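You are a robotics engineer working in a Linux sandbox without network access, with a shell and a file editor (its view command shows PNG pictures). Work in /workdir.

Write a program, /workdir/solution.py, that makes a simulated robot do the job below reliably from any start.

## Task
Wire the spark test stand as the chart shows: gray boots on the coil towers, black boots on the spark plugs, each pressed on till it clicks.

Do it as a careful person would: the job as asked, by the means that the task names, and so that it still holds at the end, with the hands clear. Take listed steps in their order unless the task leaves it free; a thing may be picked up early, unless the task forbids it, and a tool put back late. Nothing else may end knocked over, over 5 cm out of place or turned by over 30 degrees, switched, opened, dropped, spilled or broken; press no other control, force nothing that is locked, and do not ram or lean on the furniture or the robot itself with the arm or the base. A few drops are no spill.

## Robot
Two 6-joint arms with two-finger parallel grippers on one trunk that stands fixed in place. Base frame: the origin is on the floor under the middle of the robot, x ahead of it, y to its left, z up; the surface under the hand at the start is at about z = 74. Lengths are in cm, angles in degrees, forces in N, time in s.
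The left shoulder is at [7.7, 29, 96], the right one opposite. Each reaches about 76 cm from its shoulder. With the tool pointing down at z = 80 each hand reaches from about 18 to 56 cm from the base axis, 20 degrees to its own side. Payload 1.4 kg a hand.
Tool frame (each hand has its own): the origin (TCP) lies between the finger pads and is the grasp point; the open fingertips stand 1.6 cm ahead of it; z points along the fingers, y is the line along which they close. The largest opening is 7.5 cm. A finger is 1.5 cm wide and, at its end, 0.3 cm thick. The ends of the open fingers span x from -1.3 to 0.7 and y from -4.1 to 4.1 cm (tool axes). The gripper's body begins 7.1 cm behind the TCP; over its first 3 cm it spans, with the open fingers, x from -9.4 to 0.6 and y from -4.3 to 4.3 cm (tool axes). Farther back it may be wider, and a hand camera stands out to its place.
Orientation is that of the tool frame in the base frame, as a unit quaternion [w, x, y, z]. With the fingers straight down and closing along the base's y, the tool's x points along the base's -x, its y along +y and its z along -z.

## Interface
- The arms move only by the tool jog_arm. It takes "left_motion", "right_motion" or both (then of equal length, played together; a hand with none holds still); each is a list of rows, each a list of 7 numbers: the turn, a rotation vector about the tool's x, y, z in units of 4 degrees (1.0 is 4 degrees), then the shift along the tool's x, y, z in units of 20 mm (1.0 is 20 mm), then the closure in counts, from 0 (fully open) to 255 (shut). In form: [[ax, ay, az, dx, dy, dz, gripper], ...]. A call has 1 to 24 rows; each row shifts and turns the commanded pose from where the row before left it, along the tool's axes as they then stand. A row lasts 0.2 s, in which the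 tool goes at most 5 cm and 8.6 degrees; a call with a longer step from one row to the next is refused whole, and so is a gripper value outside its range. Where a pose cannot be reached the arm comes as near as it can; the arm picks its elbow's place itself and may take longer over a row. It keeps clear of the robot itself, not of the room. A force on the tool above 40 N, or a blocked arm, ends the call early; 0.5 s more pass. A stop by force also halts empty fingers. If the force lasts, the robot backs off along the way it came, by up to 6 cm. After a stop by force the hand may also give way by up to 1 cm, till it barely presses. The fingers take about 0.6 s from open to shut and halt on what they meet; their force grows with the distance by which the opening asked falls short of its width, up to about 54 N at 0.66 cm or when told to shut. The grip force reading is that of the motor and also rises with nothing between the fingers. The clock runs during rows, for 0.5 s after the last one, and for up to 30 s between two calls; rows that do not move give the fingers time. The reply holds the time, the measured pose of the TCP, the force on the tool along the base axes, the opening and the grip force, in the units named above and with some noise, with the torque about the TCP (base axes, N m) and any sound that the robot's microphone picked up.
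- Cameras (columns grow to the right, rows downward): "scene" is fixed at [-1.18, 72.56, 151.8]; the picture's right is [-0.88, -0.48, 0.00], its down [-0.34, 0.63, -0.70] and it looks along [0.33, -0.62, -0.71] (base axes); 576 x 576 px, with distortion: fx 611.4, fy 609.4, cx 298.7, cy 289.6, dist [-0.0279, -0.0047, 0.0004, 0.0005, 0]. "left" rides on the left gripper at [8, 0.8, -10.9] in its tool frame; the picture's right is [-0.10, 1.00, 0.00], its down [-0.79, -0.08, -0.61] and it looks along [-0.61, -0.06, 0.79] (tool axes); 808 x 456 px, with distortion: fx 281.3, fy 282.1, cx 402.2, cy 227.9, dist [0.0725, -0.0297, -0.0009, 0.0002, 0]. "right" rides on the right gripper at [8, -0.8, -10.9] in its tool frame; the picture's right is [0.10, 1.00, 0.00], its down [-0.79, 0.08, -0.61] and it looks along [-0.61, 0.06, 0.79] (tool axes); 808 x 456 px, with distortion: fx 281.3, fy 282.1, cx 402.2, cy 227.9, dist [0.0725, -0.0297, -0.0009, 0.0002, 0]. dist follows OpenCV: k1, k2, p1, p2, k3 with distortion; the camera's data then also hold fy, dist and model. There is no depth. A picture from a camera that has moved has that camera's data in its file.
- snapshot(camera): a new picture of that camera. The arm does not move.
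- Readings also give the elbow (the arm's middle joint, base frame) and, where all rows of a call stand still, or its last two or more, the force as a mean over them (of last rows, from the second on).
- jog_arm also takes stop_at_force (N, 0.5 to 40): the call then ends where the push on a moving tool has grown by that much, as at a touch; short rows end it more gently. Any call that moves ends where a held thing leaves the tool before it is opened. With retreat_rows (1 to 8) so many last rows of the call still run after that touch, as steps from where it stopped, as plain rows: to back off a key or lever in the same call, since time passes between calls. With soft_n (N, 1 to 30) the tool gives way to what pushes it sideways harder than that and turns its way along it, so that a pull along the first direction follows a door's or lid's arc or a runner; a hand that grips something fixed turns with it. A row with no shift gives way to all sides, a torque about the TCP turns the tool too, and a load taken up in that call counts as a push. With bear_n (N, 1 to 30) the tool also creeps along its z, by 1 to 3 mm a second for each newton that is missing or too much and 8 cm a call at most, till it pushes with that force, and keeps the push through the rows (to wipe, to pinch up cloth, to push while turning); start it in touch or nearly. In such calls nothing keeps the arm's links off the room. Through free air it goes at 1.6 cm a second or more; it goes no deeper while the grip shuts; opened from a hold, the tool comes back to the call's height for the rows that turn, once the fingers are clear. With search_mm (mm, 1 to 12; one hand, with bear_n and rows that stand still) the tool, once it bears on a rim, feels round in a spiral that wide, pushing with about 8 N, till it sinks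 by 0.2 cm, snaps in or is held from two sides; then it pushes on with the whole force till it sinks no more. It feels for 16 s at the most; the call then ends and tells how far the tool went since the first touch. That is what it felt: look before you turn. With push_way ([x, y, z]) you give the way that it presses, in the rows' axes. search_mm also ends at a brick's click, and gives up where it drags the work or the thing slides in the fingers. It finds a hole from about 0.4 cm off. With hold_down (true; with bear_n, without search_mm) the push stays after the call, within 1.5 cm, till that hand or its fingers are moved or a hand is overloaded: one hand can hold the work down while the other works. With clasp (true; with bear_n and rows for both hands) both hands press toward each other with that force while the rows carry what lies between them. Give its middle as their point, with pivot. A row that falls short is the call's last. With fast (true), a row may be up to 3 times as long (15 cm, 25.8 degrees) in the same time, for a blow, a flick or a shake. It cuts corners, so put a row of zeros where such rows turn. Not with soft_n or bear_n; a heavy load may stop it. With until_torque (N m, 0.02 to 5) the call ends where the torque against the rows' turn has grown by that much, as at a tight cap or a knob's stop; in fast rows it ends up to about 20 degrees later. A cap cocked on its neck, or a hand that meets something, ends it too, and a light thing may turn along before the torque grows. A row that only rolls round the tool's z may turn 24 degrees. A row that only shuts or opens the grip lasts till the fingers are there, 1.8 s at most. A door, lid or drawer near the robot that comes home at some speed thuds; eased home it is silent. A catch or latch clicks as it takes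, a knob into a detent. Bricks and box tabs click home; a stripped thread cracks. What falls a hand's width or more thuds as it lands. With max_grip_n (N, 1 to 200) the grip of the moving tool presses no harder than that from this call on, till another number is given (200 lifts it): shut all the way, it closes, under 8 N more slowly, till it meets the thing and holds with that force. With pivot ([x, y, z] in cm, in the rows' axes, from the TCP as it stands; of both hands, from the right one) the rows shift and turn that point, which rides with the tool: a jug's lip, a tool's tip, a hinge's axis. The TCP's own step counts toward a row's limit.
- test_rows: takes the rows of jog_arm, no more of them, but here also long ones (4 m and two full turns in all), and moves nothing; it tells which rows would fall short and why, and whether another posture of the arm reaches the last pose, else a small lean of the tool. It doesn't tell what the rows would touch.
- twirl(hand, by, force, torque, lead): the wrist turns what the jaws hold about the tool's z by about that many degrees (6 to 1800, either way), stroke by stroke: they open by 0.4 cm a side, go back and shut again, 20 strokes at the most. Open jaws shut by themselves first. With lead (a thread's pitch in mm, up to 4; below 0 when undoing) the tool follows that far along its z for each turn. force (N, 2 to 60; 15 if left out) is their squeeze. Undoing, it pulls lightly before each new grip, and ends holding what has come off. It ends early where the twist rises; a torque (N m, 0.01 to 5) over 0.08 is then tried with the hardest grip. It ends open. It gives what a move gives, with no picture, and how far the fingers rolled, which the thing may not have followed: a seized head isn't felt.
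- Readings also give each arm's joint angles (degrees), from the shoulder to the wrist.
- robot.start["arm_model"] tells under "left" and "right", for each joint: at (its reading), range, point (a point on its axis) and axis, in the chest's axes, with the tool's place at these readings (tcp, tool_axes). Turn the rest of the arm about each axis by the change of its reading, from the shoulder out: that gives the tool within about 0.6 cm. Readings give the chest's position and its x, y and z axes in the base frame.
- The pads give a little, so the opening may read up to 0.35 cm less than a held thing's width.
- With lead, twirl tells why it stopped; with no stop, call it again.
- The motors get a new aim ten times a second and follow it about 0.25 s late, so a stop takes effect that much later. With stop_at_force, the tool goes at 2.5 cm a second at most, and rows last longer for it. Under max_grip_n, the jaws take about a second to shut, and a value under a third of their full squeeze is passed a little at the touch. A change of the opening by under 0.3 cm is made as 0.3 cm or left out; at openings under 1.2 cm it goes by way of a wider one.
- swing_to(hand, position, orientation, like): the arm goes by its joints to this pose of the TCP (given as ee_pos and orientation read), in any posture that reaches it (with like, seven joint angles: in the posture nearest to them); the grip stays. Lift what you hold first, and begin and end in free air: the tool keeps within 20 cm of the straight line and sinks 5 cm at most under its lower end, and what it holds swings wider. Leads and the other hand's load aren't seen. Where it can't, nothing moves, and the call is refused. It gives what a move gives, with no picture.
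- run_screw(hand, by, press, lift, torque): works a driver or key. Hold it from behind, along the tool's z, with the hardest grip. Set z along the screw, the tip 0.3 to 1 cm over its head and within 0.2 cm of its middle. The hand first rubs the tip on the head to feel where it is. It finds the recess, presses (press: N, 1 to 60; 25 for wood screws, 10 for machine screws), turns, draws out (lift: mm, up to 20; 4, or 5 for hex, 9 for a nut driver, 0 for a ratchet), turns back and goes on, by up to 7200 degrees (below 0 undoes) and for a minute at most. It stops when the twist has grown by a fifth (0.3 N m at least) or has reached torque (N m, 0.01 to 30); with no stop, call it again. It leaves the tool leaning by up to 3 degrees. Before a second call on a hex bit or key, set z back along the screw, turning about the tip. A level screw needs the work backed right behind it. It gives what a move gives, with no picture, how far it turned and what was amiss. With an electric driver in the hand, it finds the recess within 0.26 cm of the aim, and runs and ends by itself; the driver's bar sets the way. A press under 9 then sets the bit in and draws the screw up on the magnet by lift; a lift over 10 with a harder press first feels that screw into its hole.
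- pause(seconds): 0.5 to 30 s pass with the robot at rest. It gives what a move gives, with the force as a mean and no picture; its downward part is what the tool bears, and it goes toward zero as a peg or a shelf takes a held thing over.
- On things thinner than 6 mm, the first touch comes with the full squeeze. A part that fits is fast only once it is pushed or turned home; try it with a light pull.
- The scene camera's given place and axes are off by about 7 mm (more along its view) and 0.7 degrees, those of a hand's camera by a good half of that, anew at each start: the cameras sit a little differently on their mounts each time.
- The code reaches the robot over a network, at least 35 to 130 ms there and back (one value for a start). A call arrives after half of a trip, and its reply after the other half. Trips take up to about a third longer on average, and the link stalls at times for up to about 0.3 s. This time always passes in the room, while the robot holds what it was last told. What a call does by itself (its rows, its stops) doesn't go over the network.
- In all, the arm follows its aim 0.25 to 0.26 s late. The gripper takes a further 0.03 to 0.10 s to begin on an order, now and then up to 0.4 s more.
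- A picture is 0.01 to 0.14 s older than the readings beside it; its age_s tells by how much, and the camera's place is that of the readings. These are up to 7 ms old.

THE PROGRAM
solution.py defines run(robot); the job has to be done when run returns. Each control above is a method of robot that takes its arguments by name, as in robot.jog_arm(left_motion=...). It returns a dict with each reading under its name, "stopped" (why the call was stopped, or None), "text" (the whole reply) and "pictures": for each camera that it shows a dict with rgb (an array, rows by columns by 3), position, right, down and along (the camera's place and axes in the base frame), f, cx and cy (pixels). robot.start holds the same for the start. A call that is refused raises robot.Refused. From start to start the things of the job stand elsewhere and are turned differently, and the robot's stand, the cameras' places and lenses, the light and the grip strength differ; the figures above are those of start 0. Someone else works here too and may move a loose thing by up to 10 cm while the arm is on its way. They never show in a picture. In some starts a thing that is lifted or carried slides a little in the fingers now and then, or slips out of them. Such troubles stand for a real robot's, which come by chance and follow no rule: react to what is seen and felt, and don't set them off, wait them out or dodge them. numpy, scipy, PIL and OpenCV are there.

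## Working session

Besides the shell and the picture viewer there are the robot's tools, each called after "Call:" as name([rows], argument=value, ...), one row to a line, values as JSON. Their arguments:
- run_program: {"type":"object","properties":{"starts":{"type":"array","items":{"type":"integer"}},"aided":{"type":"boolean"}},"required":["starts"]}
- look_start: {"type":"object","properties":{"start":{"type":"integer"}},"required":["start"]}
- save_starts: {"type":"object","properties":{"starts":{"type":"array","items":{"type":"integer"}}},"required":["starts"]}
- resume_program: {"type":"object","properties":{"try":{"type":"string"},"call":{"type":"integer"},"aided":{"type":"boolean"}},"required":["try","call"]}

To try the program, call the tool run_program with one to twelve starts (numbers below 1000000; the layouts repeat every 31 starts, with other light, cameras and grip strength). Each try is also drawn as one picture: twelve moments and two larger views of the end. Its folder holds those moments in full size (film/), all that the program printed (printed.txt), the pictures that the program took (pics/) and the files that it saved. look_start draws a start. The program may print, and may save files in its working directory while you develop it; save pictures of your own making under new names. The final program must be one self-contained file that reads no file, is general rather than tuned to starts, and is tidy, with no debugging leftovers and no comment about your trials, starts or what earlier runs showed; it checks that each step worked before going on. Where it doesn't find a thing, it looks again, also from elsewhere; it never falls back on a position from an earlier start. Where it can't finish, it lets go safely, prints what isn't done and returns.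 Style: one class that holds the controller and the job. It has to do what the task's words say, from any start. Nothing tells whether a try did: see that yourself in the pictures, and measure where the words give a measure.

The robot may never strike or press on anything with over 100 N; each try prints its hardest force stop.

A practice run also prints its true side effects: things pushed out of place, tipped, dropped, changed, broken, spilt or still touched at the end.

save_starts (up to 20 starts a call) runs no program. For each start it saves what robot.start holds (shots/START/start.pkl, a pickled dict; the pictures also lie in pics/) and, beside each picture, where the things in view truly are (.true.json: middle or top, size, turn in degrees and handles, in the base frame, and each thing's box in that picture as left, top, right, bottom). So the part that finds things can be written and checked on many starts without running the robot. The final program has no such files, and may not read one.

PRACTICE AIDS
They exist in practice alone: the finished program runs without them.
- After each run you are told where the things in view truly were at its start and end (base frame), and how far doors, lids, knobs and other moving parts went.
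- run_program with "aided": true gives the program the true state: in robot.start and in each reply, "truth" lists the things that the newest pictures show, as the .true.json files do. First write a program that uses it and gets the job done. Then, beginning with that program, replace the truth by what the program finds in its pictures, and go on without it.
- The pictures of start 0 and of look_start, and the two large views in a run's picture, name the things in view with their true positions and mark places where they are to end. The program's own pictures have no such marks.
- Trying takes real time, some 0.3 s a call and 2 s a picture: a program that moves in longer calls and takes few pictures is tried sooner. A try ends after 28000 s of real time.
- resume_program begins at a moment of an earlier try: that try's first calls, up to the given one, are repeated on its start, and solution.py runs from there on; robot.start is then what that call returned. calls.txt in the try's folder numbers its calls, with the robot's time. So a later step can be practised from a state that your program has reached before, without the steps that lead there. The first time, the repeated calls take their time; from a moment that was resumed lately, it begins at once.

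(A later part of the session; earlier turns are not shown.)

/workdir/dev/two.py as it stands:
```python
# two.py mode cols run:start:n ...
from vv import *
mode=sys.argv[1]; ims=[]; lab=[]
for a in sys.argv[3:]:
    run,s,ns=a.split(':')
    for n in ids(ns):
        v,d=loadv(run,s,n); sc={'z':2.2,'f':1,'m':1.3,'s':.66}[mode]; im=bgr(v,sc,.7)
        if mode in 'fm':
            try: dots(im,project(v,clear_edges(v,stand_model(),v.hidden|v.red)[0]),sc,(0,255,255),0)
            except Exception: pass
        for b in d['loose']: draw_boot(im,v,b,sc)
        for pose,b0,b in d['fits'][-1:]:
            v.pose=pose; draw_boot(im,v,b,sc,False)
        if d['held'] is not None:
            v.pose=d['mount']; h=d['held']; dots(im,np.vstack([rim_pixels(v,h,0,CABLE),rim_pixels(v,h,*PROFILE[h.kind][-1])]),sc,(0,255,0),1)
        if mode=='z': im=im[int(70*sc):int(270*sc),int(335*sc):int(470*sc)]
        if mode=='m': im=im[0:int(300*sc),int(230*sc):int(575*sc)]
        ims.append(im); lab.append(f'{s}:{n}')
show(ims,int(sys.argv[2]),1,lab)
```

View /workdir/dev/z.png

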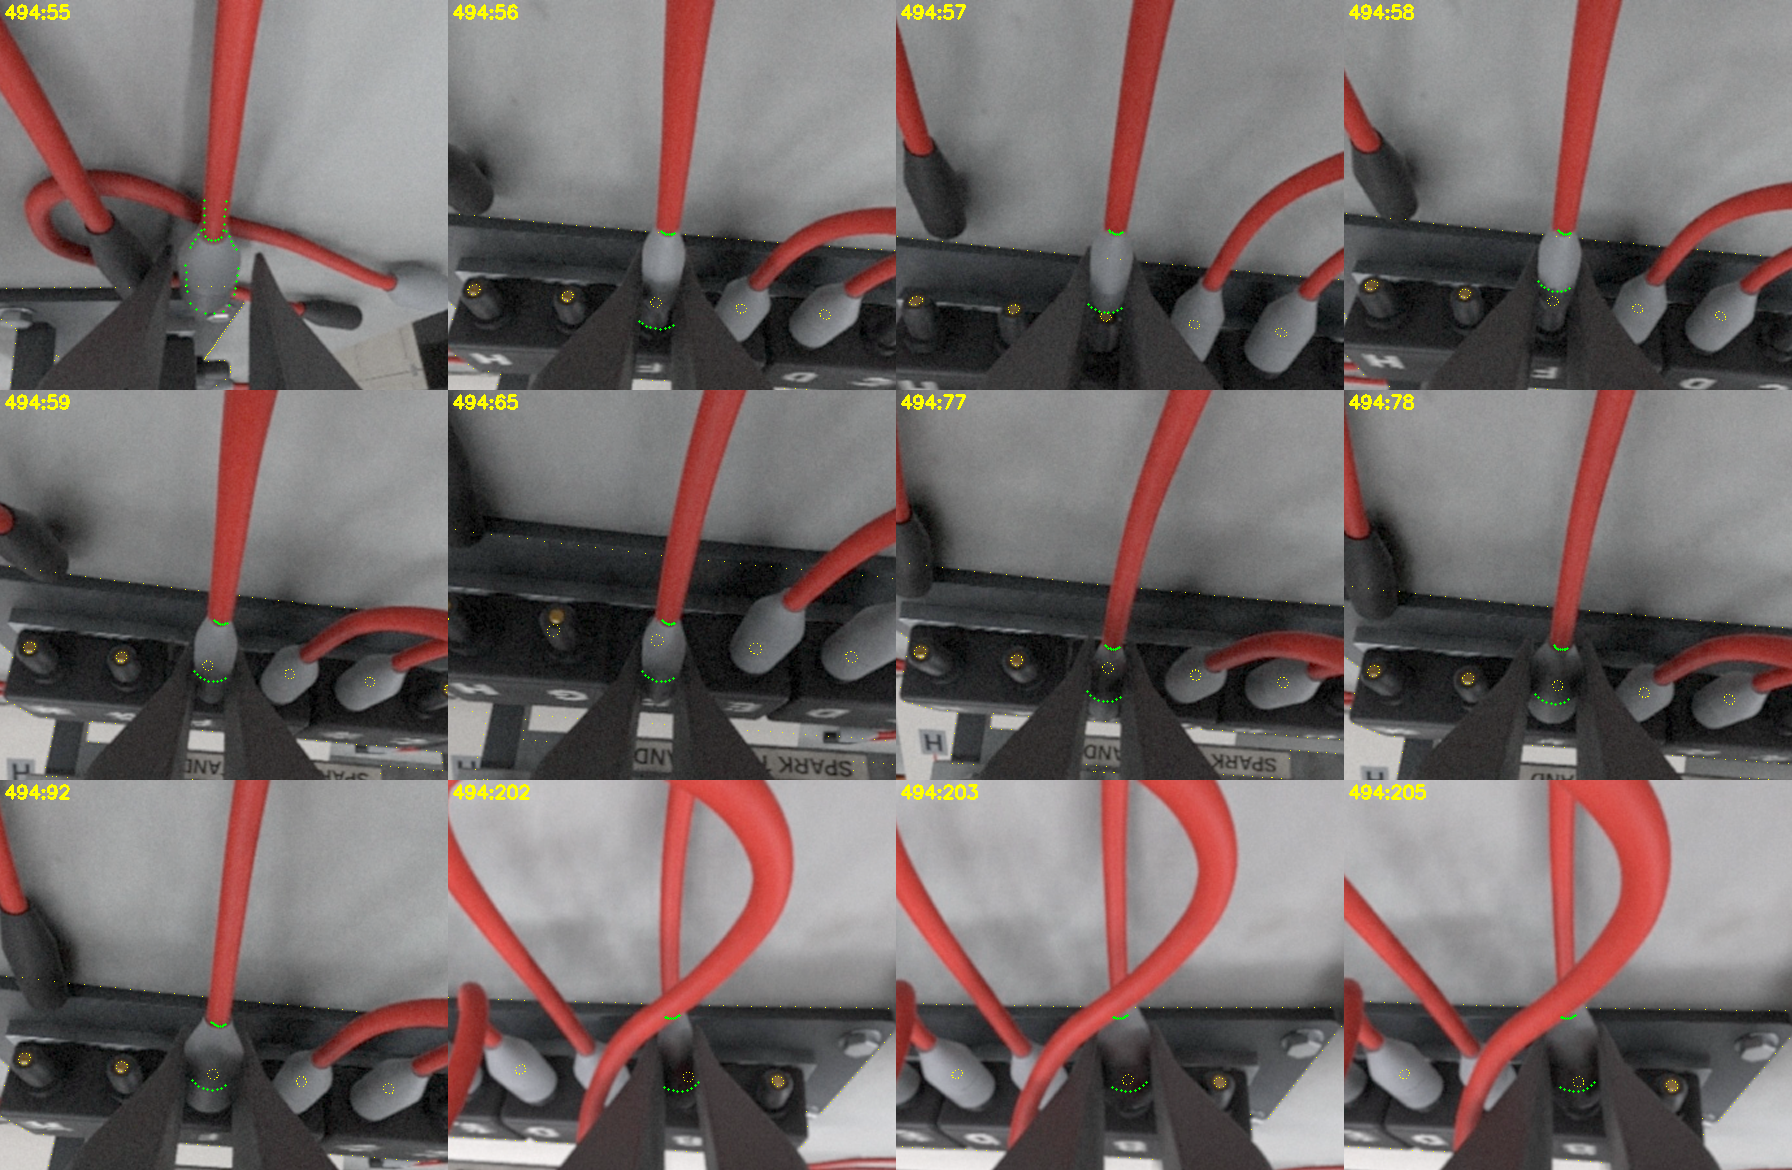

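```bash
cd /workdir; sed -n '1040,1135p' runs/034_start475/log.txt | grep -v "^    reach\|      c\|travel" | cut -c1-200 | grep -v "look .* share"; cd dev; python two.py f 3 34:475:183,192,195,200,204,207,218,219,226
```

```text
== op 18 A->A c867 t1271 real 2440
    loose b[16.31 33.62  1.03] yaw-39 up5 m0.88; g[13.26 32.06  1.07] yaw-101 up2 m0.67
    plan g[13.26 32.06  1.07] yaw-101 up2 m0.67 -> left cost 0.46 grip [1.98 0.11 0.92] y-0 l-7 p13 cpu 0.1
    # LEAD look 186 g[13.26 32.06  1.07] yaw-101 up2 m0.67 wing -1 ends 2 others 0
    # PINCHPLAN cost 0.14 [ 8.18 44.94  1.92] y-48 l0 p-0
    plan g[13.26 32.06  1.07] yaw-101 up2 m0.67 -> left cost 0.04 grip [2.44 0.   0.68] y-0 l0 p5 cpu 0.1
    # PINCH look 187
    squeeze gap 0.58 56.8
    follow c883 [ 7.77 44.76  4.17] y-48 l0 p-0 F [1.3, -0.4, -1.1] gap 0.58
    follow c884 [13.77 46.8   2.73] y-33 l0 p-0 F [2.4, 0.4, 0.9] gap 0.58
    loose b[24.25 38.11  1.05] yaw-27 up6 m0.81; g[21.92 35.91  1.04] yaw-84 up2 m0.70
    plan g[21.92 35.91  1.04] yaw-84 up2 m0.70 -> left cost 0.09 grip [2.14 0.   0.85] y-0 l0 p22 cpu 0.1
    # LEAD look 191 g[21.92 35.91  1.04] yaw-84 up2 m0.70 wing -1 ends 2 others 0
    # PINCHPLAN cost 0.32 [16.67 44.91  2.01] y-55 l0 p-0
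    plan g[21.92 35.91  1.04] yaw-84 up2 m0.70 -> left cost 0.04 grip [2.44 0.   0.68] y-0 l0 p5 cpu 0.1
    plan g[21.92 35.91  1.04] yaw-84 up2 m0.70 -> left cost 0.65 grip [2.44 0.   0.68] y-0 l0 p5 cpu 0.1
    plan g[21.82 35.74  1.03] yaw-86 up1 m0.60 -> left cost 0.65 grip [2.44 0.   0.68] y-0 l0 p5 cpu 0.1
    boot g[21.74 36.26  0.92] yaw-87 up-4 m0.67 
    squeeze gap 0.0 43.3
    # NOTE c904 look 194 the fingers didn't shut on the boot alone
== op 19 A->A c908 t1340 real 2565
    loose g[23.18 36.49  1.13] yaw-51 up2 m0.97; b[24.39 38.19  0.95] yaw-26 up7 m0.83
    plan g[23.18 36.49  1.13] yaw-51 up2 m0.97 -> left cost 1.51 grip [2.14 0.   0.85] y-0 l0 p22 cpu 0.2
    # LEAD look 198 g[23.18 36.49  1.13] yaw-51 up2 m0.97 wing -1 ends 2 others 0
    # PINCHPLAN cost 0.27 [13.47 47.67  1.81] y-26 l0 p-0
    plan g[23.18 36.49  1.13] yaw-51 up2 m0.97 -> left cost 1.28 grip [ 2.48 -0.12  0.99] y-0 l7 p1 cpu 0.1
    # PINCH look 199
    squeeze gap 0.58 57.0
    follow c924 [13.28 47.23  4.03] y-26 l-1 p-0 F [4.6, 2.1, -2.3] gap 0.58
    follow c925 [ 7.53 49.26  2.84] y-56 l0 p-0 F [-0.6, -1.0, 2.7] gap 0.58
    loose g[16.38 37.79  1.21] yaw-60 up3 m1.03; b[18.43 39.91  1.02] yaw-31 up6 m0.98
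    plan g[16.38 37.79  1.21] yaw-60 up3 m1.03 -> left cost 0.17 grip [ 2.14 -0.1   0.85] y0 l7 p22 cpu 0.2
    # LEAD look 203 g[16.38 37.79  1.21] yaw-60 up3 m1.03 wing 1 ends 2 others 0
    plan g[16.38 37.79  1.21] yaw-60 up3 m1.03 -> left cost 0.17 grip [ 2.14 -0.1   0.85] y0 l7 p22 cpu 0.3
    plan g[16.38 37.79  1.21] yaw-60 up3 m1.03 -> left cost 0.17 grip [ 2.14 -0.1   0.85] y0 l7 p22 cpu 0.2
    plan g[16.23 37.33  0.99] yaw-62 up2 m1.04 -> left cost 0.21 grip [2.14 0.   0.85] y-0 l0 p22 cpu 0.1
    boot g[16.24 37.21  1.05] yaw-62 up1 m1.04 
    squeeze gap 1.22 57.1
    follow c945 [15.94 37.03  5.83] y-62 l-0 p23 F [6.6, 2.7, -2.3] gap 1.22
    follow c946 [-5.88 25.75 24.86] y-58 l-1 p22 F [2.4, 0.1, 1.6] gap 1.22
```

View /workdir/dev/z.png

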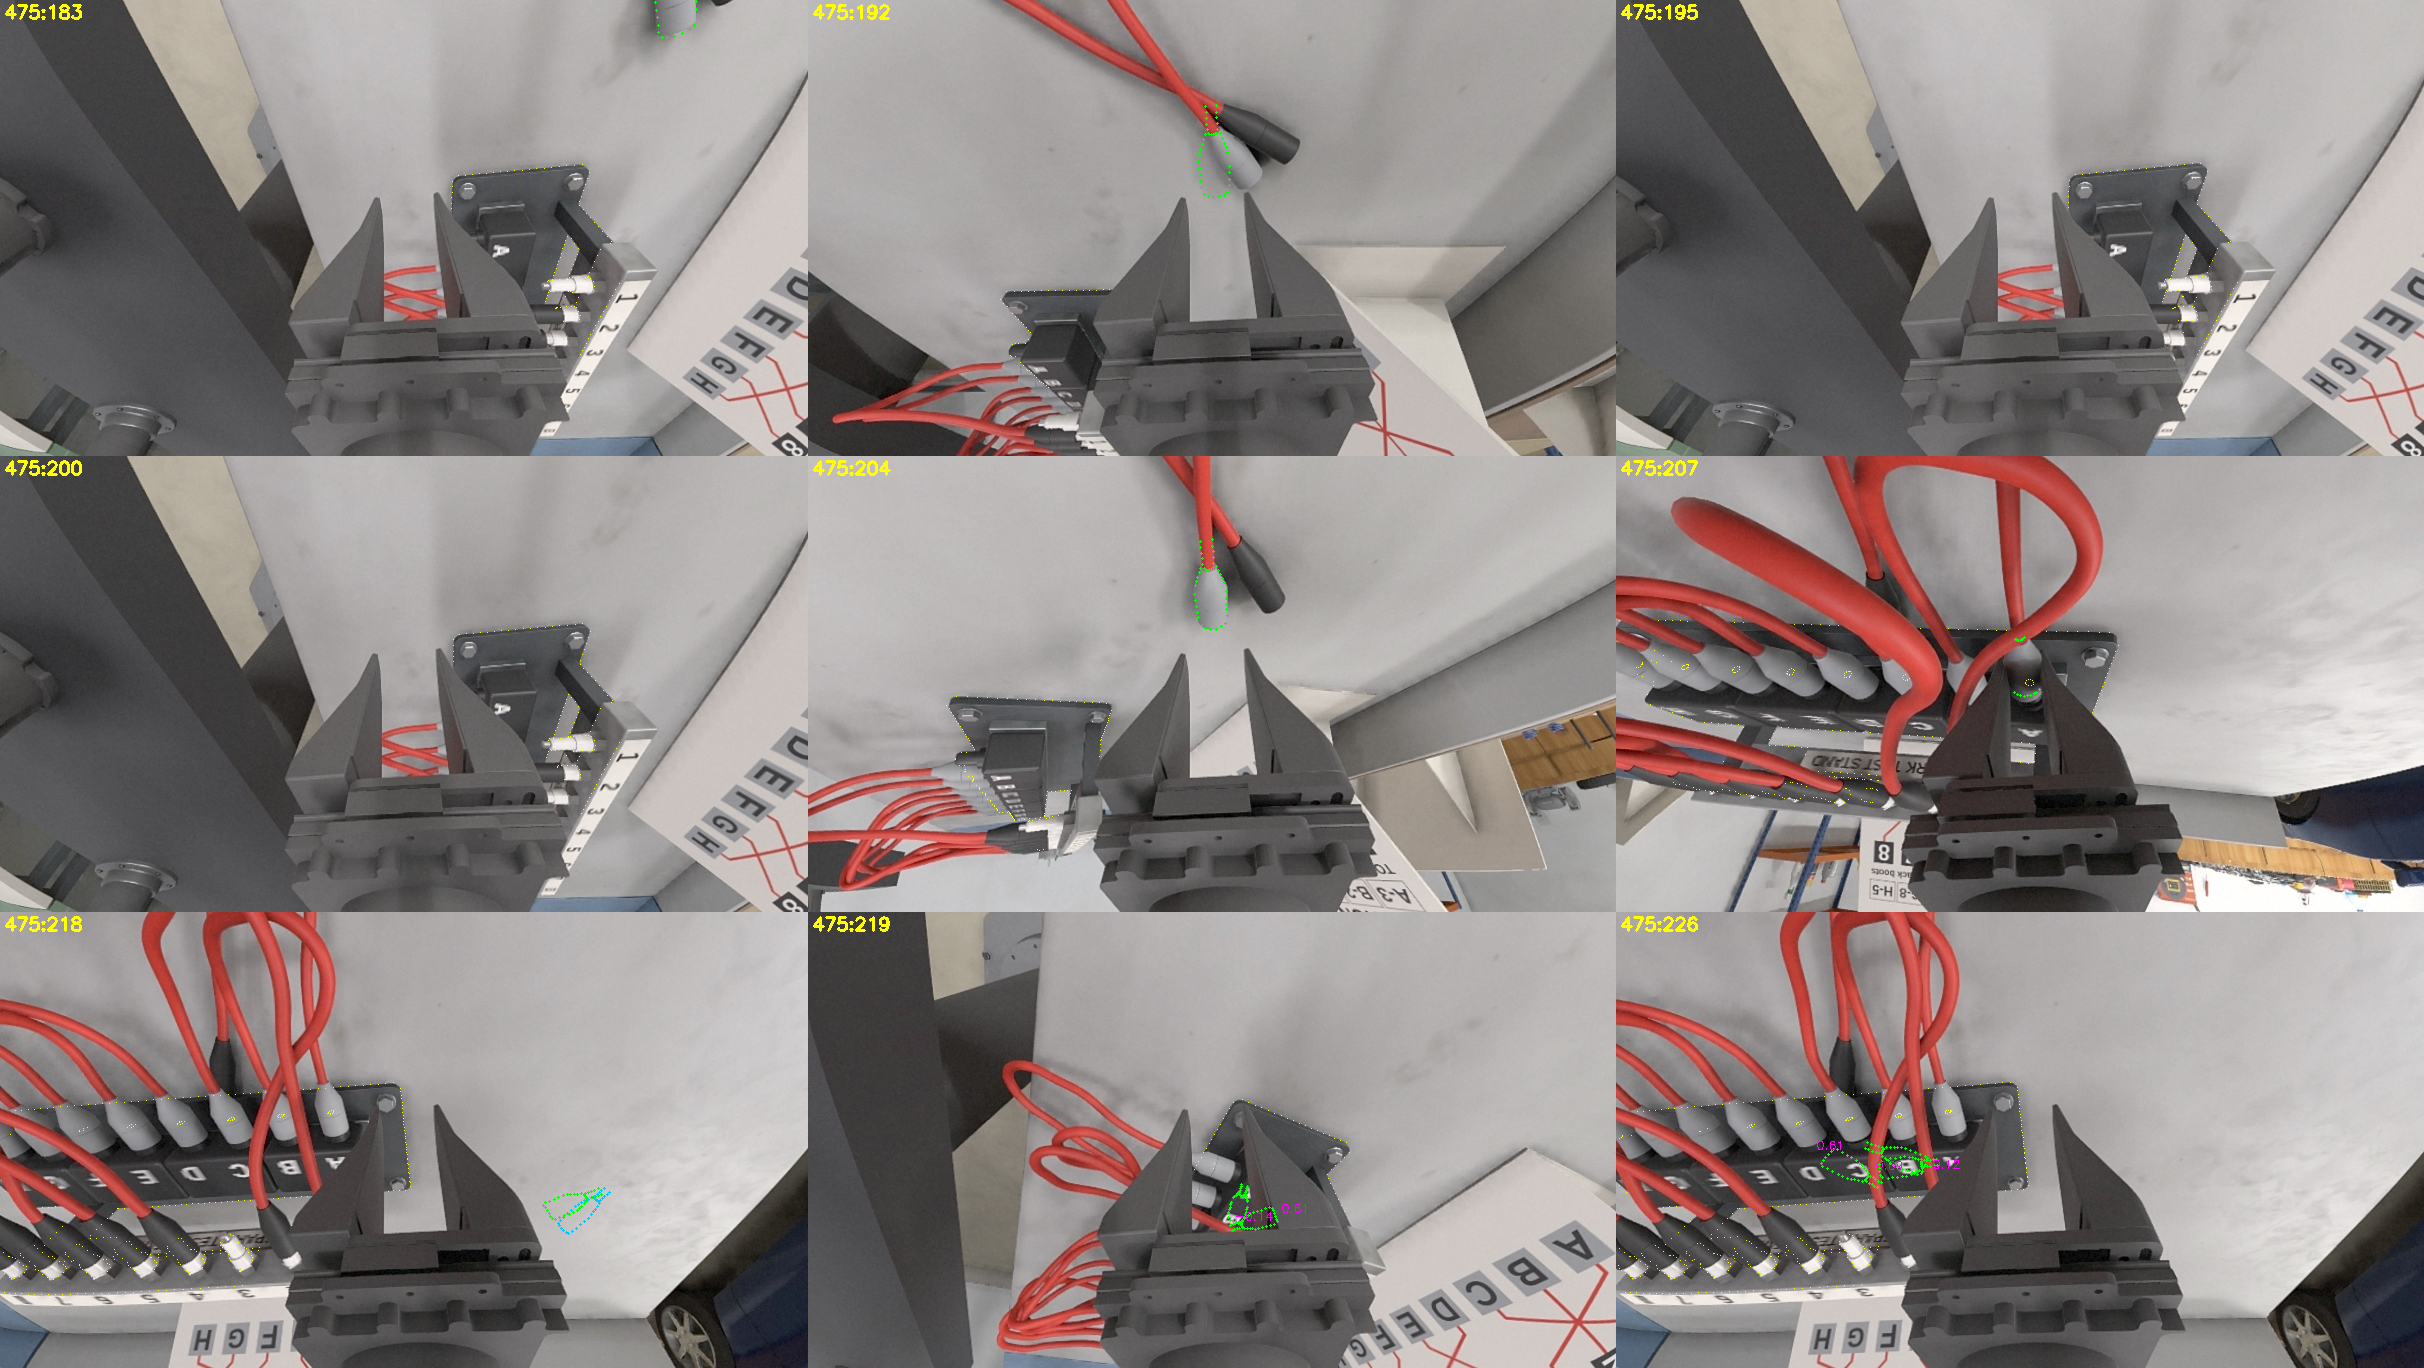

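```bash
cd /workdir; sed -n '1028,1060p' runs/034_start466/log.txt | grep -v "^    reach\|      c" | cut -c1-170 | grep -v "look .* share" | tail -14; cd dev; python two.py f 2 34:466:181,184,190,194; python -c "
import cv2; a=cv2.imread('/workdir/dev/z.png'); cv2.imwrite('/workdir/dev/z.png',cv2.resize(a,None,fx=.8,fy=.8,interpolation=cv2.INTER_AREA))"; ls ../runs/034_start466/film
```

```text
    loose g[-7.81 22.55  1.22] yaw67 up-5 m0.95; g[-13.49  24.79   0.68] yaw95 up3 m0.71
    travel c864 t1185 l [-9.11  5.34 15.75] y-0 l0 p-0 err [ 0.39 -0.16 -0.22] q [45. 39. 71. 70. 90. 44.]
    travel c866 t1195 l [-11.13  22.63  15.75] y-60 l0 p-0 err [ 0.26 -0.1  -0.1 ] q [ 33.  13. 109.  59.  90. -27.]
    travel c868 t1200 l [-9.   48.82 15.75] y-70 l0 p-0 err [ 0.17 -0.24 -0.02] q [-17.   8. 115.  58.  90. -86.]
    travel c870 t1204 l [ 9.25 51.05 15.75] y-85 l0 p-0 err [ 0.07 -0.04  0.08] q [-13.  46.  58.  76.  90. -98.]
    travel c872 t1206 l [20.37 36.02 14.62] y-70 l15 p10 err [ 0.12 -0.02 -0.03] q [  3.  61.  34.  68.  87. -68.]
    loose b[-12.65  25.41   1.03] yaw79 up4 m1.01; g[-7.63 22.5   1.09] yaw72 up1 m0.72; g[  7.7  -13.79   1.02] yaw-80 up0 m0.71; g[-1.32 -4.79  1.08] yaw49 up0 m0.62; g
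    plan g[-7.63 22.5   1.09] yaw72 up1 m0.72 -> left cost 0.09 grip [2.14 0.   0.85] y-0 l0 p22 cpu 0.1
    # LEAD look 178 g[-7.63 22.5   1.09] yaw72 up1 m0.72 wing 1 ends 2 others 0
    plan g[-7.63 22.5   1.09] yaw72 up1 m0.72 -> left cost 0.09 grip [2.14 0.   0.85] y-0 l0 p22 cpu 0.1
    plan g[-7.63 22.5   1.09] yaw72 up1 m0.72 -> left cost 0.09 grip [2.14 0.   0.85] y-0 l0 p22 cpu 0.1
    travel c876 t1218 l [-7.66 22.4   6.95] y72 l0 p23 err [ 0.26 -0.12 -0.01] q [ 31.  22. 118.  46. 113. 103.]
    plan g[-7.44 23.11  1.02] yaw69 up0 m0.85 -> left cost 0.13 grip [1.84 0.   0.85] y-0 l0 p22 cpu 0.2
    boot g[-7.4  22.7   1.08] yaw67 up-8 m1.04 
00_0s.png
01_57s.png
02_102s.png
03_164s.png
04_270s.png
05_416s.png
06_638s.png
07_786s.png
08_969s.png
09_1195s.png
10_1474s.png
11_1822s.png
```

View /workdir/dev/z.png

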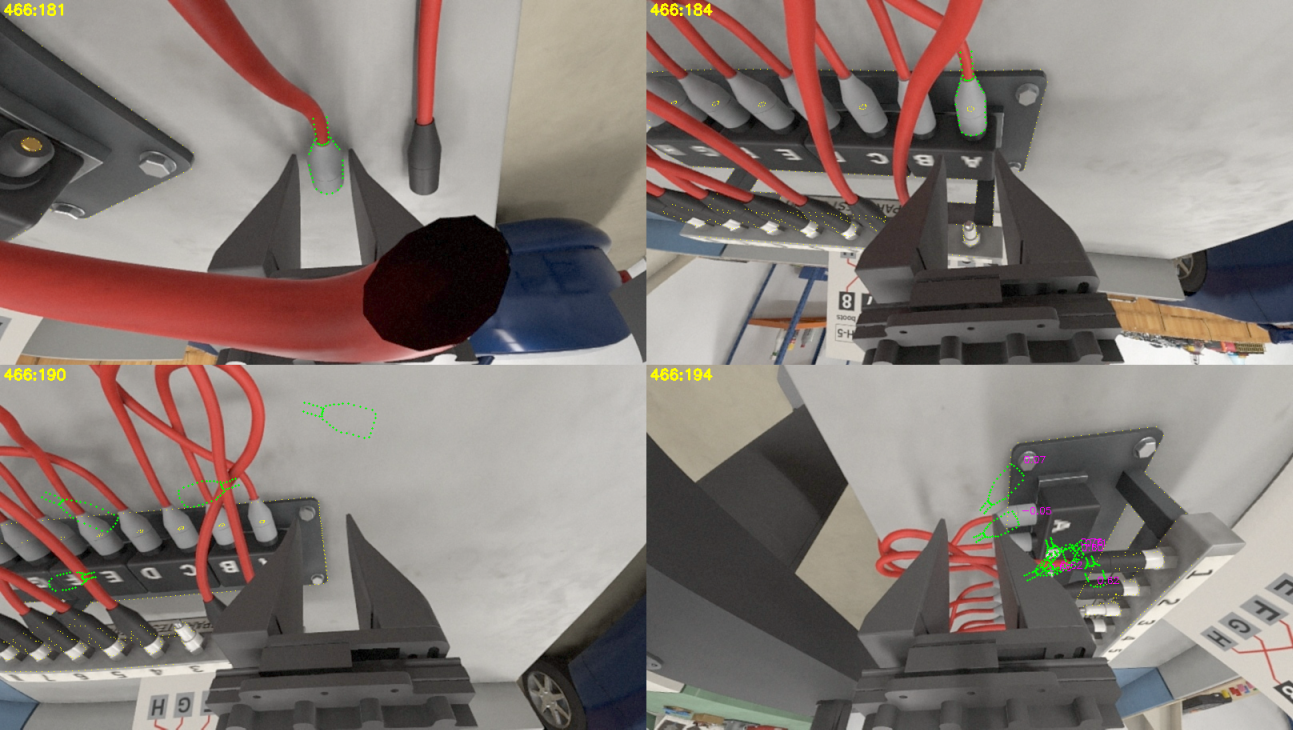

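```bash
cd /workdir; ls; wc -l src/*.py; cat mk.sh; cat dev/wrap.py
```

```text
dev
mk.sh
old
pics
runs
shots
solution.py
src
start0
    59 src/a_head.py
   259 src/b_vision.py
    84 src/c_arm.py
    65 src/d_hand.py
   109 src/e_stand.py
   259 src/f_boots.py
   107 src/f_cables.py
    61 src/g_calib.py
   182 src/h_space.py
   798 src/j_job.py
  1983 total
#!/bin/bash
# [EXP=file] mk.sh STOP [RESUME]
cd /workdir; cat src/*.py dev/wrap.py $EXP > solution.py; echo "STOP = ${1:-99}; RESUME = '${2}'" >> solution.py; python -c "import ast;ast.parse(open('solution.py').read())"


# ================= development wrapper
import pickle, time, os, traceback
np.set_printoptions(precision=2, suppress=True, linewidth=220, legacy='1.25')
DEG = np.repeat([57.3, 1], 3)
def W(*a):
    with open('log.txt', 'a') as f: print(*a, file=f)
class Counting:
    def __init__(s, r): s.r = r; s.n = 0; s.start = r.start; s.Refused = r.Refused; s.pic = None
    def jog_arm(s, **k):
        s.n += 1; r = s.r.jog_arm(**k)
        x = [l for l in r['text'].split('\n') if not l.startswith(('t:', 'left_', 'right_', 'chest')) and 'joints allow' not in l and not l.startswith('stops so far')]
        if x or r['stopped']: W('      !! call', s.n, r['stopped'], x)
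        return r
    def swing_to(s, **k):
        s.n += 1; W('      !! swing', s.n); return s.r.swing_to(**k)
    def snapshot(s, **k):
        s.n += 1; r = s.r.snapshot(**k); s.pic = r['pictures'][k['camera']]; s.truth = r.get('truth'); return r
def bdesc(b):
    a = b.pose[:3, 0]
    return f"{b.kind[0]}{along(b, length_of(b.kind) / 2)} yaw{np.degrees(np.arctan2(a[1], a[0])):.0f} up{np.degrees(np.arcsin(a[2])):.0f} m{getattr(b, 'merit', 0):.2f}"
def pdesc(T):
    R = T[:3, :3] @ DOWN; e = Rotation.from_matrix(R).as_euler('ZXY', degrees=True)
    return f"{T[:3, 3]} y{e[0]:.0f} l{e[1]:.0f} p{-e[2]:.0f}"
FITS = []
_fit = fit_boot
def fit_boot(view, boot):
    f = _fit(view, boot); FITS.append((view.pose, boot, f)); return f
class Dev(SparkStandWirer):
    shot = 0; pending = None; quiet = False; op = -1
    def flush(s):
        if s.pending:
            d = s.pending; d['fits'] = FITS[-3:] if len(FITS) <= 3 else []; d['loose'] = s.loose if len(FITS) > 3 else []
            pickle.dump(d, open(f"v{d['n']:03d}.pkl", 'wb'))
        FITS.clear(); s.pending = None
    def look(s, view=None, gap=None, place=True):
        s.flush(); before = s.tool(); t = time.time()
        v = super().look(view, gap, place); s.shot += 1; v.share = getattr(v, 'share', -1)
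        p = dict(s.robot.pic); p['rgb'] = cv2.imencode('.jpg', p['rgb'], [1, 97])[1]
        s.pending = dict(n=s.shot, pic=p, pose=v.pose.copy(), hand=s.hand, mount=s.mount[s.hand], gap=s.gap(), depths=dict(s.depths), held=s.held, expected=before @ s.mount[s.hand], truth=getattr(s.robot, "truth", None), errors=s.errors.copy(), share=v.share)
        W(f"    look {s.shot} c{s.robot.n} {s.hand[0]} share {v.share:.2f} at {pdesc(s.tool())} corr {(s.tool() - before)[:3, 3]} {np.degrees(turn_of(s.tool()[:3, :3] @ before[:3, :3].T))} gap {s.gap()} cpu {time.time() - t:.1f}")
        return v
    def drive(s, stops, *a, **k):
        ok = super().drive(stops, *a, **k); s.drives = getattr(s, 'drives', 0) + 1
        if s.quiet is not False:
            h = s.hand; R = s.tool()[:3, :3] @ s.held.pose[:3, 0]
            W(f"      c{s.robot.n} mouth {s.mouth(s.quiet)} ax {np.degrees(R[1:])} F {s.reply[h + '_force']} lag {(s.aim[h] - s.reading(h))[:3, 3]} gap {s.gap()}")
        elif getattr(s, 'goal', None) is not None: s.tr.append(str((s.tool() - s.goal)[:3, 3]))
        return ok
    def reach(s, goal, *a, **k):
        s.goal, s.tr = goal, []; r = super().reach(goal, *a, **k); s.goal = None
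        W(f"    reach c{s.robot.n} {pdesc(goal)} {' '.join(s.tr)} F {s.reply[s.hand + '_force']}"); return r
    def travel(s, goal, *a, **k):
        super().travel(goal, *a, **k); W(f"    travel c{s.robot.n} t{s.reply['t']:.0f} {s.hand[0]} {pdesc(goal)} err {(s.tool() - goal)[:3, 3]} q {np.degrees(s.joints()).round()}")
    def slide(s, post, rolled, depth, most):
        W('    slide', post, round(depth, 2)); s.quiet = post
        try: return super().slide(post, rolled, depth, most)
        finally: s.quiet = False
    def plan(s, boot, *a, **k):
        t = time.time(); p = super().plan(boot, *a, **k)
        W(f"    plan {bdesc(boot)} -> {p.hand} cost {p.cost:.2f} grip {pdesc(p.roll @ p.grip)} cpu {time.time() - t:.1f}"); return p
    def survey(s, *a):
        t = time.time(); v = super().survey(*a); W('    loose', '; '.join(map(bdesc, s.loose))); s.views = v; return v
    def find_lead(s, post):
        l = super().find_lead(post); s.flush()
        pickle.dump(dict(best=l, lying=s.lying, loose=s.loose, shots=list(range(s.shot - len(s.views) + 1, s.shot + 1))), open(f'leads{s.shot:03d}.pkl', 'wb')); s.views = None
        W(f"    # LEAD look {s.shot} {bdesc(l.boots.get('gray') or l.boots['black'])} wing {'gray' in l.boots and wing_of(l)} ends {len(l.boots)} others {len(s.lying)}"); return l
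    def find_black(s, lead):
        b = super().find_black(lead); s.views = None; W(f"    # BLACK look {s.shot} {bdesc(b)}"); return b
    def lay_down(s, *a):
        W('    # LAY', a); super().lay_down(*a)
    def plan_pinch(s, lead):
        p = super().plan_pinch(lead); W(f"    # PINCHPLAN cost {p.cost:.2f} {pdesc(p.pose)}"); return p
    def pinch(s, lead, plan):
        W(f"    # PINCH look {s.shot + 1}"); return super().pinch(lead, plan)
    def draw(s, boot, plan):
        W('    # DRAW', bdesc(boot), plan.shift, plan.hand, round(plan.cost, 2), pdesc(plan.pose)); super().draw(boot, plan)
    def inspect(s):
        s.flush(); s.op += 1; W(f'== op {s.op} inspect look {s.shot + 1}')
        super().inspect(); W('    # INSPECT', ' '.join(f"{k}:{v:.2f}" for k, v in sorted(s.depths.items())))
    def follow(s, stops):
        try: super().follow(stops)
        finally:
            if s.held: W(f"    follow c{s.robot.n} {pdesc(s.tool())} F {s.reply[s.hand + '_force']} gap {s.gap()}")
    def open_to(s, gap):
        if gap == 0 and FITS: W('    boot', bdesc(FITS[-1][2]), s.versus(FITS[-1][2]))
        super().open_to(gap)
        if gap == 0: W('    squeeze gap', s.gap(), s.reply[s.hand + '_gripper_force'])
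    def see_on(s, post):
        try: return super().see_on(post)
        finally: W('    seen', post, bdesc(FITS[-1][2]), 'mouth', along(FITS[-1][2], length_of(kind_of(post))) - tip_of(post))
    def let_go(s):
        import sys
        W('    # NOTE', f'c{s.robot.n} look {s.shot}', sys.exc_info()[1]); s.notes = getattr(s, 'notes', 0) + 1
        if s.notes >= 7: raise KeyboardInterrupt
        super().let_go()
    def calibrate_hands(s):
        if not RESUME: super().calibrate_hands()
    def versus(s, b):
        T = s.robot.truth
        if not T: return ''
        T = [t for t in (T['things'] if isinstance(T, dict) else T) if t['name'] == b.kind + ' boot']
        if not T: return ''
        b = carried(stand_pose(s.errors), b); c = along(b, length_of(b.kind) / 2); t = min(T, key=lambda t: np.linalg.norm(c - t['centre']))
        return f"| est-true {c - t['centre']} up {np.degrees(np.arcsin(b.pose[2, 0])):.1f} tilt {t.get('tilt')}"
    def check_held(s, post):
        old = s.held; super().check_held(post); g = s.grip_now(); s.pending['held'] = s.held; s.pending['held0'] = old
        W(f"    held {'COVERED' if old is s.held else 'moved'} {np.linalg.norm(along(old, 4.5) - along(s.held, 4.5)):.2f} grip {pdesc(g)} mouth {apply(s.tool(), along(s.held, length_of(s.held.kind)))} {s.versus(carried(s.tool(), s.held))}")
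    def wire(s, lead, posts):
        s.turn = getattr(s, 'turn', 0) + 1
        if s.turn <= getattr(s, 'skip', 0): return
        s.flush(); s.views = None
        pickle.dump({k: v for k, v in s.__dict__.items() if k not in ('robot', 'reply')} | dict(calls=s.robot.n), open(f'ck{s.op + 1:02d}.pkl', 'wb'))
        super().wire(lead, posts)
    def move(s, lead, post):
        s.flush(); s.op += 1
        W(f"== op {s.op} {lead}->{post} c{s.robot.n} t{s.reply['t']:.0f} real {time.time() - s.t0:.0f}")
        if s.op >= STOP: raise KeyboardInterrupt
        super().move(lead, post)
def run(robot):
    r = Counting(robot)
    try:
        if RESUME:
            d = Dev.__new__(Dev); d.__dict__.update(pickle.load(open(RESUME, 'rb'))); d.robot, d.reply, r.n = r, robot.start, d.calls
            if 'left_ee_pos' not in d.reply: d.reply = robot.pause(seconds=0.5); r.n += 1
            d.t0 = time.time(); d.skip, d.turn = d.turn - 1, 0; d.run()
        else:
            d = Dev(r); d.t0 = time.time(); d.run()
    except KeyboardInterrupt: pass
    except Exception:
        W(traceback.format_exc()); print(traceback.format_exc().split('\n')[-2])
    d.flush(); W('== end', d.reply['t'], time.time() - d.t0); print('op', getattr(d, 'op', None), 't', d.reply['t'], 'real', round(time.time() - d.t0), len(d.depths), 'on')
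```

```bash
cd /workdir; cat src/a_head.py src/c_arm.py
```

```text
import itertools
from contextlib import suppress
from copy import copy
from types import SimpleNamespace

import cv2
import numpy as np
from scipy.ndimage import minimum_filter
from scipy.spatial import KDTree
from scipy.spatial.transform import Rotation

cv2.setNumThreads(1)
X, Y, Z = np.eye(3)
TABLE = 74.0


# ---------------------------------------------------------------- geometry

def unit(v):
    v = np.asarray(v, float)
    return v / np.maximum(np.linalg.norm(v, axis=-1, keepdims=True), 1e-12)


def turn(vector):
    """Rotation matrix of a rotation vector in radians."""
    return cv2.Rodrigues(np.asarray(vector, float))[0]


def turn_of(matrix):
    return Rotation.from_matrix(matrix).as_rotvec()


def frame(rotation=np.eye(3), origin=(0, 0, 0)):
    pose = np.tile(np.eye(4), np.broadcast_shapes(np.shape(rotation)[:-2], np.shape(origin)[:-1]) + (1, 1))
    pose[..., :3, :3], pose[..., :3, 3] = rotation, origin
    return pose


def inverse(pose):
    return frame(pose[:3, :3].T, -pose[:3, :3].T @ pose[:3, 3])


def apply(pose, points):
    return np.asarray(points, float) @ pose[:3, :3].T + pose[:3, 3]


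def nudge(step):
    """Small motion: rotation vector, then shift."""
    return frame(turn(step[:3]), step[3:6])


def step_of(pose):
    return np.r_[turn_of(pose[:3, :3]), pose[:3, 3]]


def across(axis):
    """Two unit vectors square to an axis; the first one is level."""
    first = unit(np.cross(Z if abs(axis[2]) < 0.99 else X, axis))
    return first, np.cross(axis, first)


# --------------------------------------------------------------- kinematics

HANDS = {"left": 1, "right": -1}
DOWN = np.diag([-1.0, 1.0, -1.0])
BASE = np.array([6.0, 30.0, 96.0])
WRIST = np.array([-4.42, 0.0, -16.62])
SHOULDER, UPPER_ARM, FOREARM, LINK, CROOK = 2.0, 26.4, 25.22, 7.4, np.radians(13.76)
STIFFNESS = 100 * np.array([400, 600, 600, 24, 15, 10.0])  # N cm per rad
LIMITS = np.radians([[-148, 173], [-88, 118], [2, 175], [-88, 85], [2, 178], [-118, 118]])


def about(axis, angles):
    """Rotation matrices about a coordinate axis (0, 1 or 2), for any array of angles."""
    angles = np.asarray(angles, float)
    i, j = (axis + 1) % 3, (axis + 2) % 3
    matrices = np.zeros(angles.shape + (3, 3))
    matrices[..., axis, axis] = 1
    matrices[..., i, i] = matrices[..., j, j] = np.cos(angles)
    matrices[..., j, i], matrices[..., i, j] = np.sin(angles), -np.sin(angles)
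    return matrices


def attitude(yaw=0.0, pitch=0.0, roll=0.0):
    """Tool axes: fingers down, tipped ahead by pitch, leant about the heading by roll (degrees)."""
    return about(2, np.radians(yaw)) @ about(0, np.radians(roll)) @ about(1, -np.radians(pitch)) @ DOWN


def mirrored(hand, poses):
    """The right arm is the mirror image of the left one."""
    flip = np.array([1, HANDS[hand], 1, 1])
    return poses * flip * flip[:, None]


def joints_for(hand, poses, errors=0.0):
    """Joint readings for tool poses, and how far (rad) they stay from a limit; negative out of reach."""
    poses = mirrored(hand, poses)
    wrist = poses[..., :3, 3] + poses[..., :3, :3] @ WRIST - BASE
    azimuth = np.arctan2(wrist[..., 1], wrist[..., 0])
    local = about(2, -azimuth) @ poses[..., :3, :3] @ DOWN
    dip = np.arctan2(local[..., 0, 2], local[..., 2, 2])
    out = np.hypot(wrist[..., 0], wrist[..., 1]) - SHOULDER + LINK * np.sin(dip)
    up = wrist[..., 2] + LINK * np.cos(dip)
    cosine = (out ** 2 + up ** 2 - UPPER_ARM ** 2 - FOREARM ** 2) / (2 * UPPER_ARM * FOREARM)
    bend = np.arccos(np.clip(cosine, -1, 1))
    lift = np.arctan2(out, up) - np.arctan2(FOREARM * np.sin(bend), UPPER_ARM + FOREARM * np.cos(bend))
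    joints = np.stack([-azimuth, lift, bend + CROOK, np.pi + dip - lift - bend - CROOK,
                       np.arccos(np.clip(local[..., 1, 2], -1, 1)),
                       np.arctan2(local[..., 1, 0], local[..., 1, 1])], axis=-1) - errors
    room = np.minimum(joints - LIMITS[:, 0], LIMITS[:, 1] - joints).min(axis=-1)
    return joints, np.minimum(room, 3 * (0.97 - cosine))


def chain(hand, joints):
    """Tool pose for joint angles, with each joint's axis and a point on it."""
    heading = about(2, -joints[0])
    slopes = np.cumsum(joints[1:4]) - [0, CROOK, 0]
    links = np.array([UPPER_ARM, FOREARM, LINK])[:, None] * np.stack([np.sin(slopes), 0 * slopes, np.cos(slopes)], 1)
    knees = BASE + np.cumsum(np.vstack([SHOULDER * X, links]), axis=0) @ heading.T
    dipped = heading @ about(1, slopes[2] - np.pi)
    leant = dipped @ about(0, joints[4] - np.pi / 2)
    axes = leant @ about(2, joints[5]) @ DOWN
    flip = np.array([1, HANDS[hand], 1])
    spins = np.array([-Z, heading[:, 1], heading[:, 1], heading[:, 1], dipped[:, 0], leant[:, 2]])
    return (mirrored(hand, frame(axes, knees[3] - axes @ WRIST)), spins * flip * HANDS[hand],
            np.vstack([BASE, knees, knees[3]]) * flip)


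def yielding(hand, joints, point, force):
    """How far the soft joints must be commanded beyond their angles to exert a force at a point."""
    _, spins, origins = chain(hand, joints)
    return np.cross(spins, point - origins) @ force / STIFFNESS


def joint_path(hand, stops, stride):
    """Joint angles from stop to stop, in steps that shift the tool by a stride at most."""
    path = []
    for start, end in zip(stops, stops[1:]):
        poses = [chain(hand, joints)[0] for joints in np.linspace(start, end, 9)]
        turns, shifts = 8 * np.linalg.norm([step_of(inverse(a) @ b).reshape(2, 3) for a, b in zip(poses, poses[1:])],
                                           axis=2).max(axis=0)
        path += list(np.linspace(start, end, int(max(shifts / stride, turns / 0.12, abs(end - start).max() / 0.11)) + 2)[1:])
    return path
```

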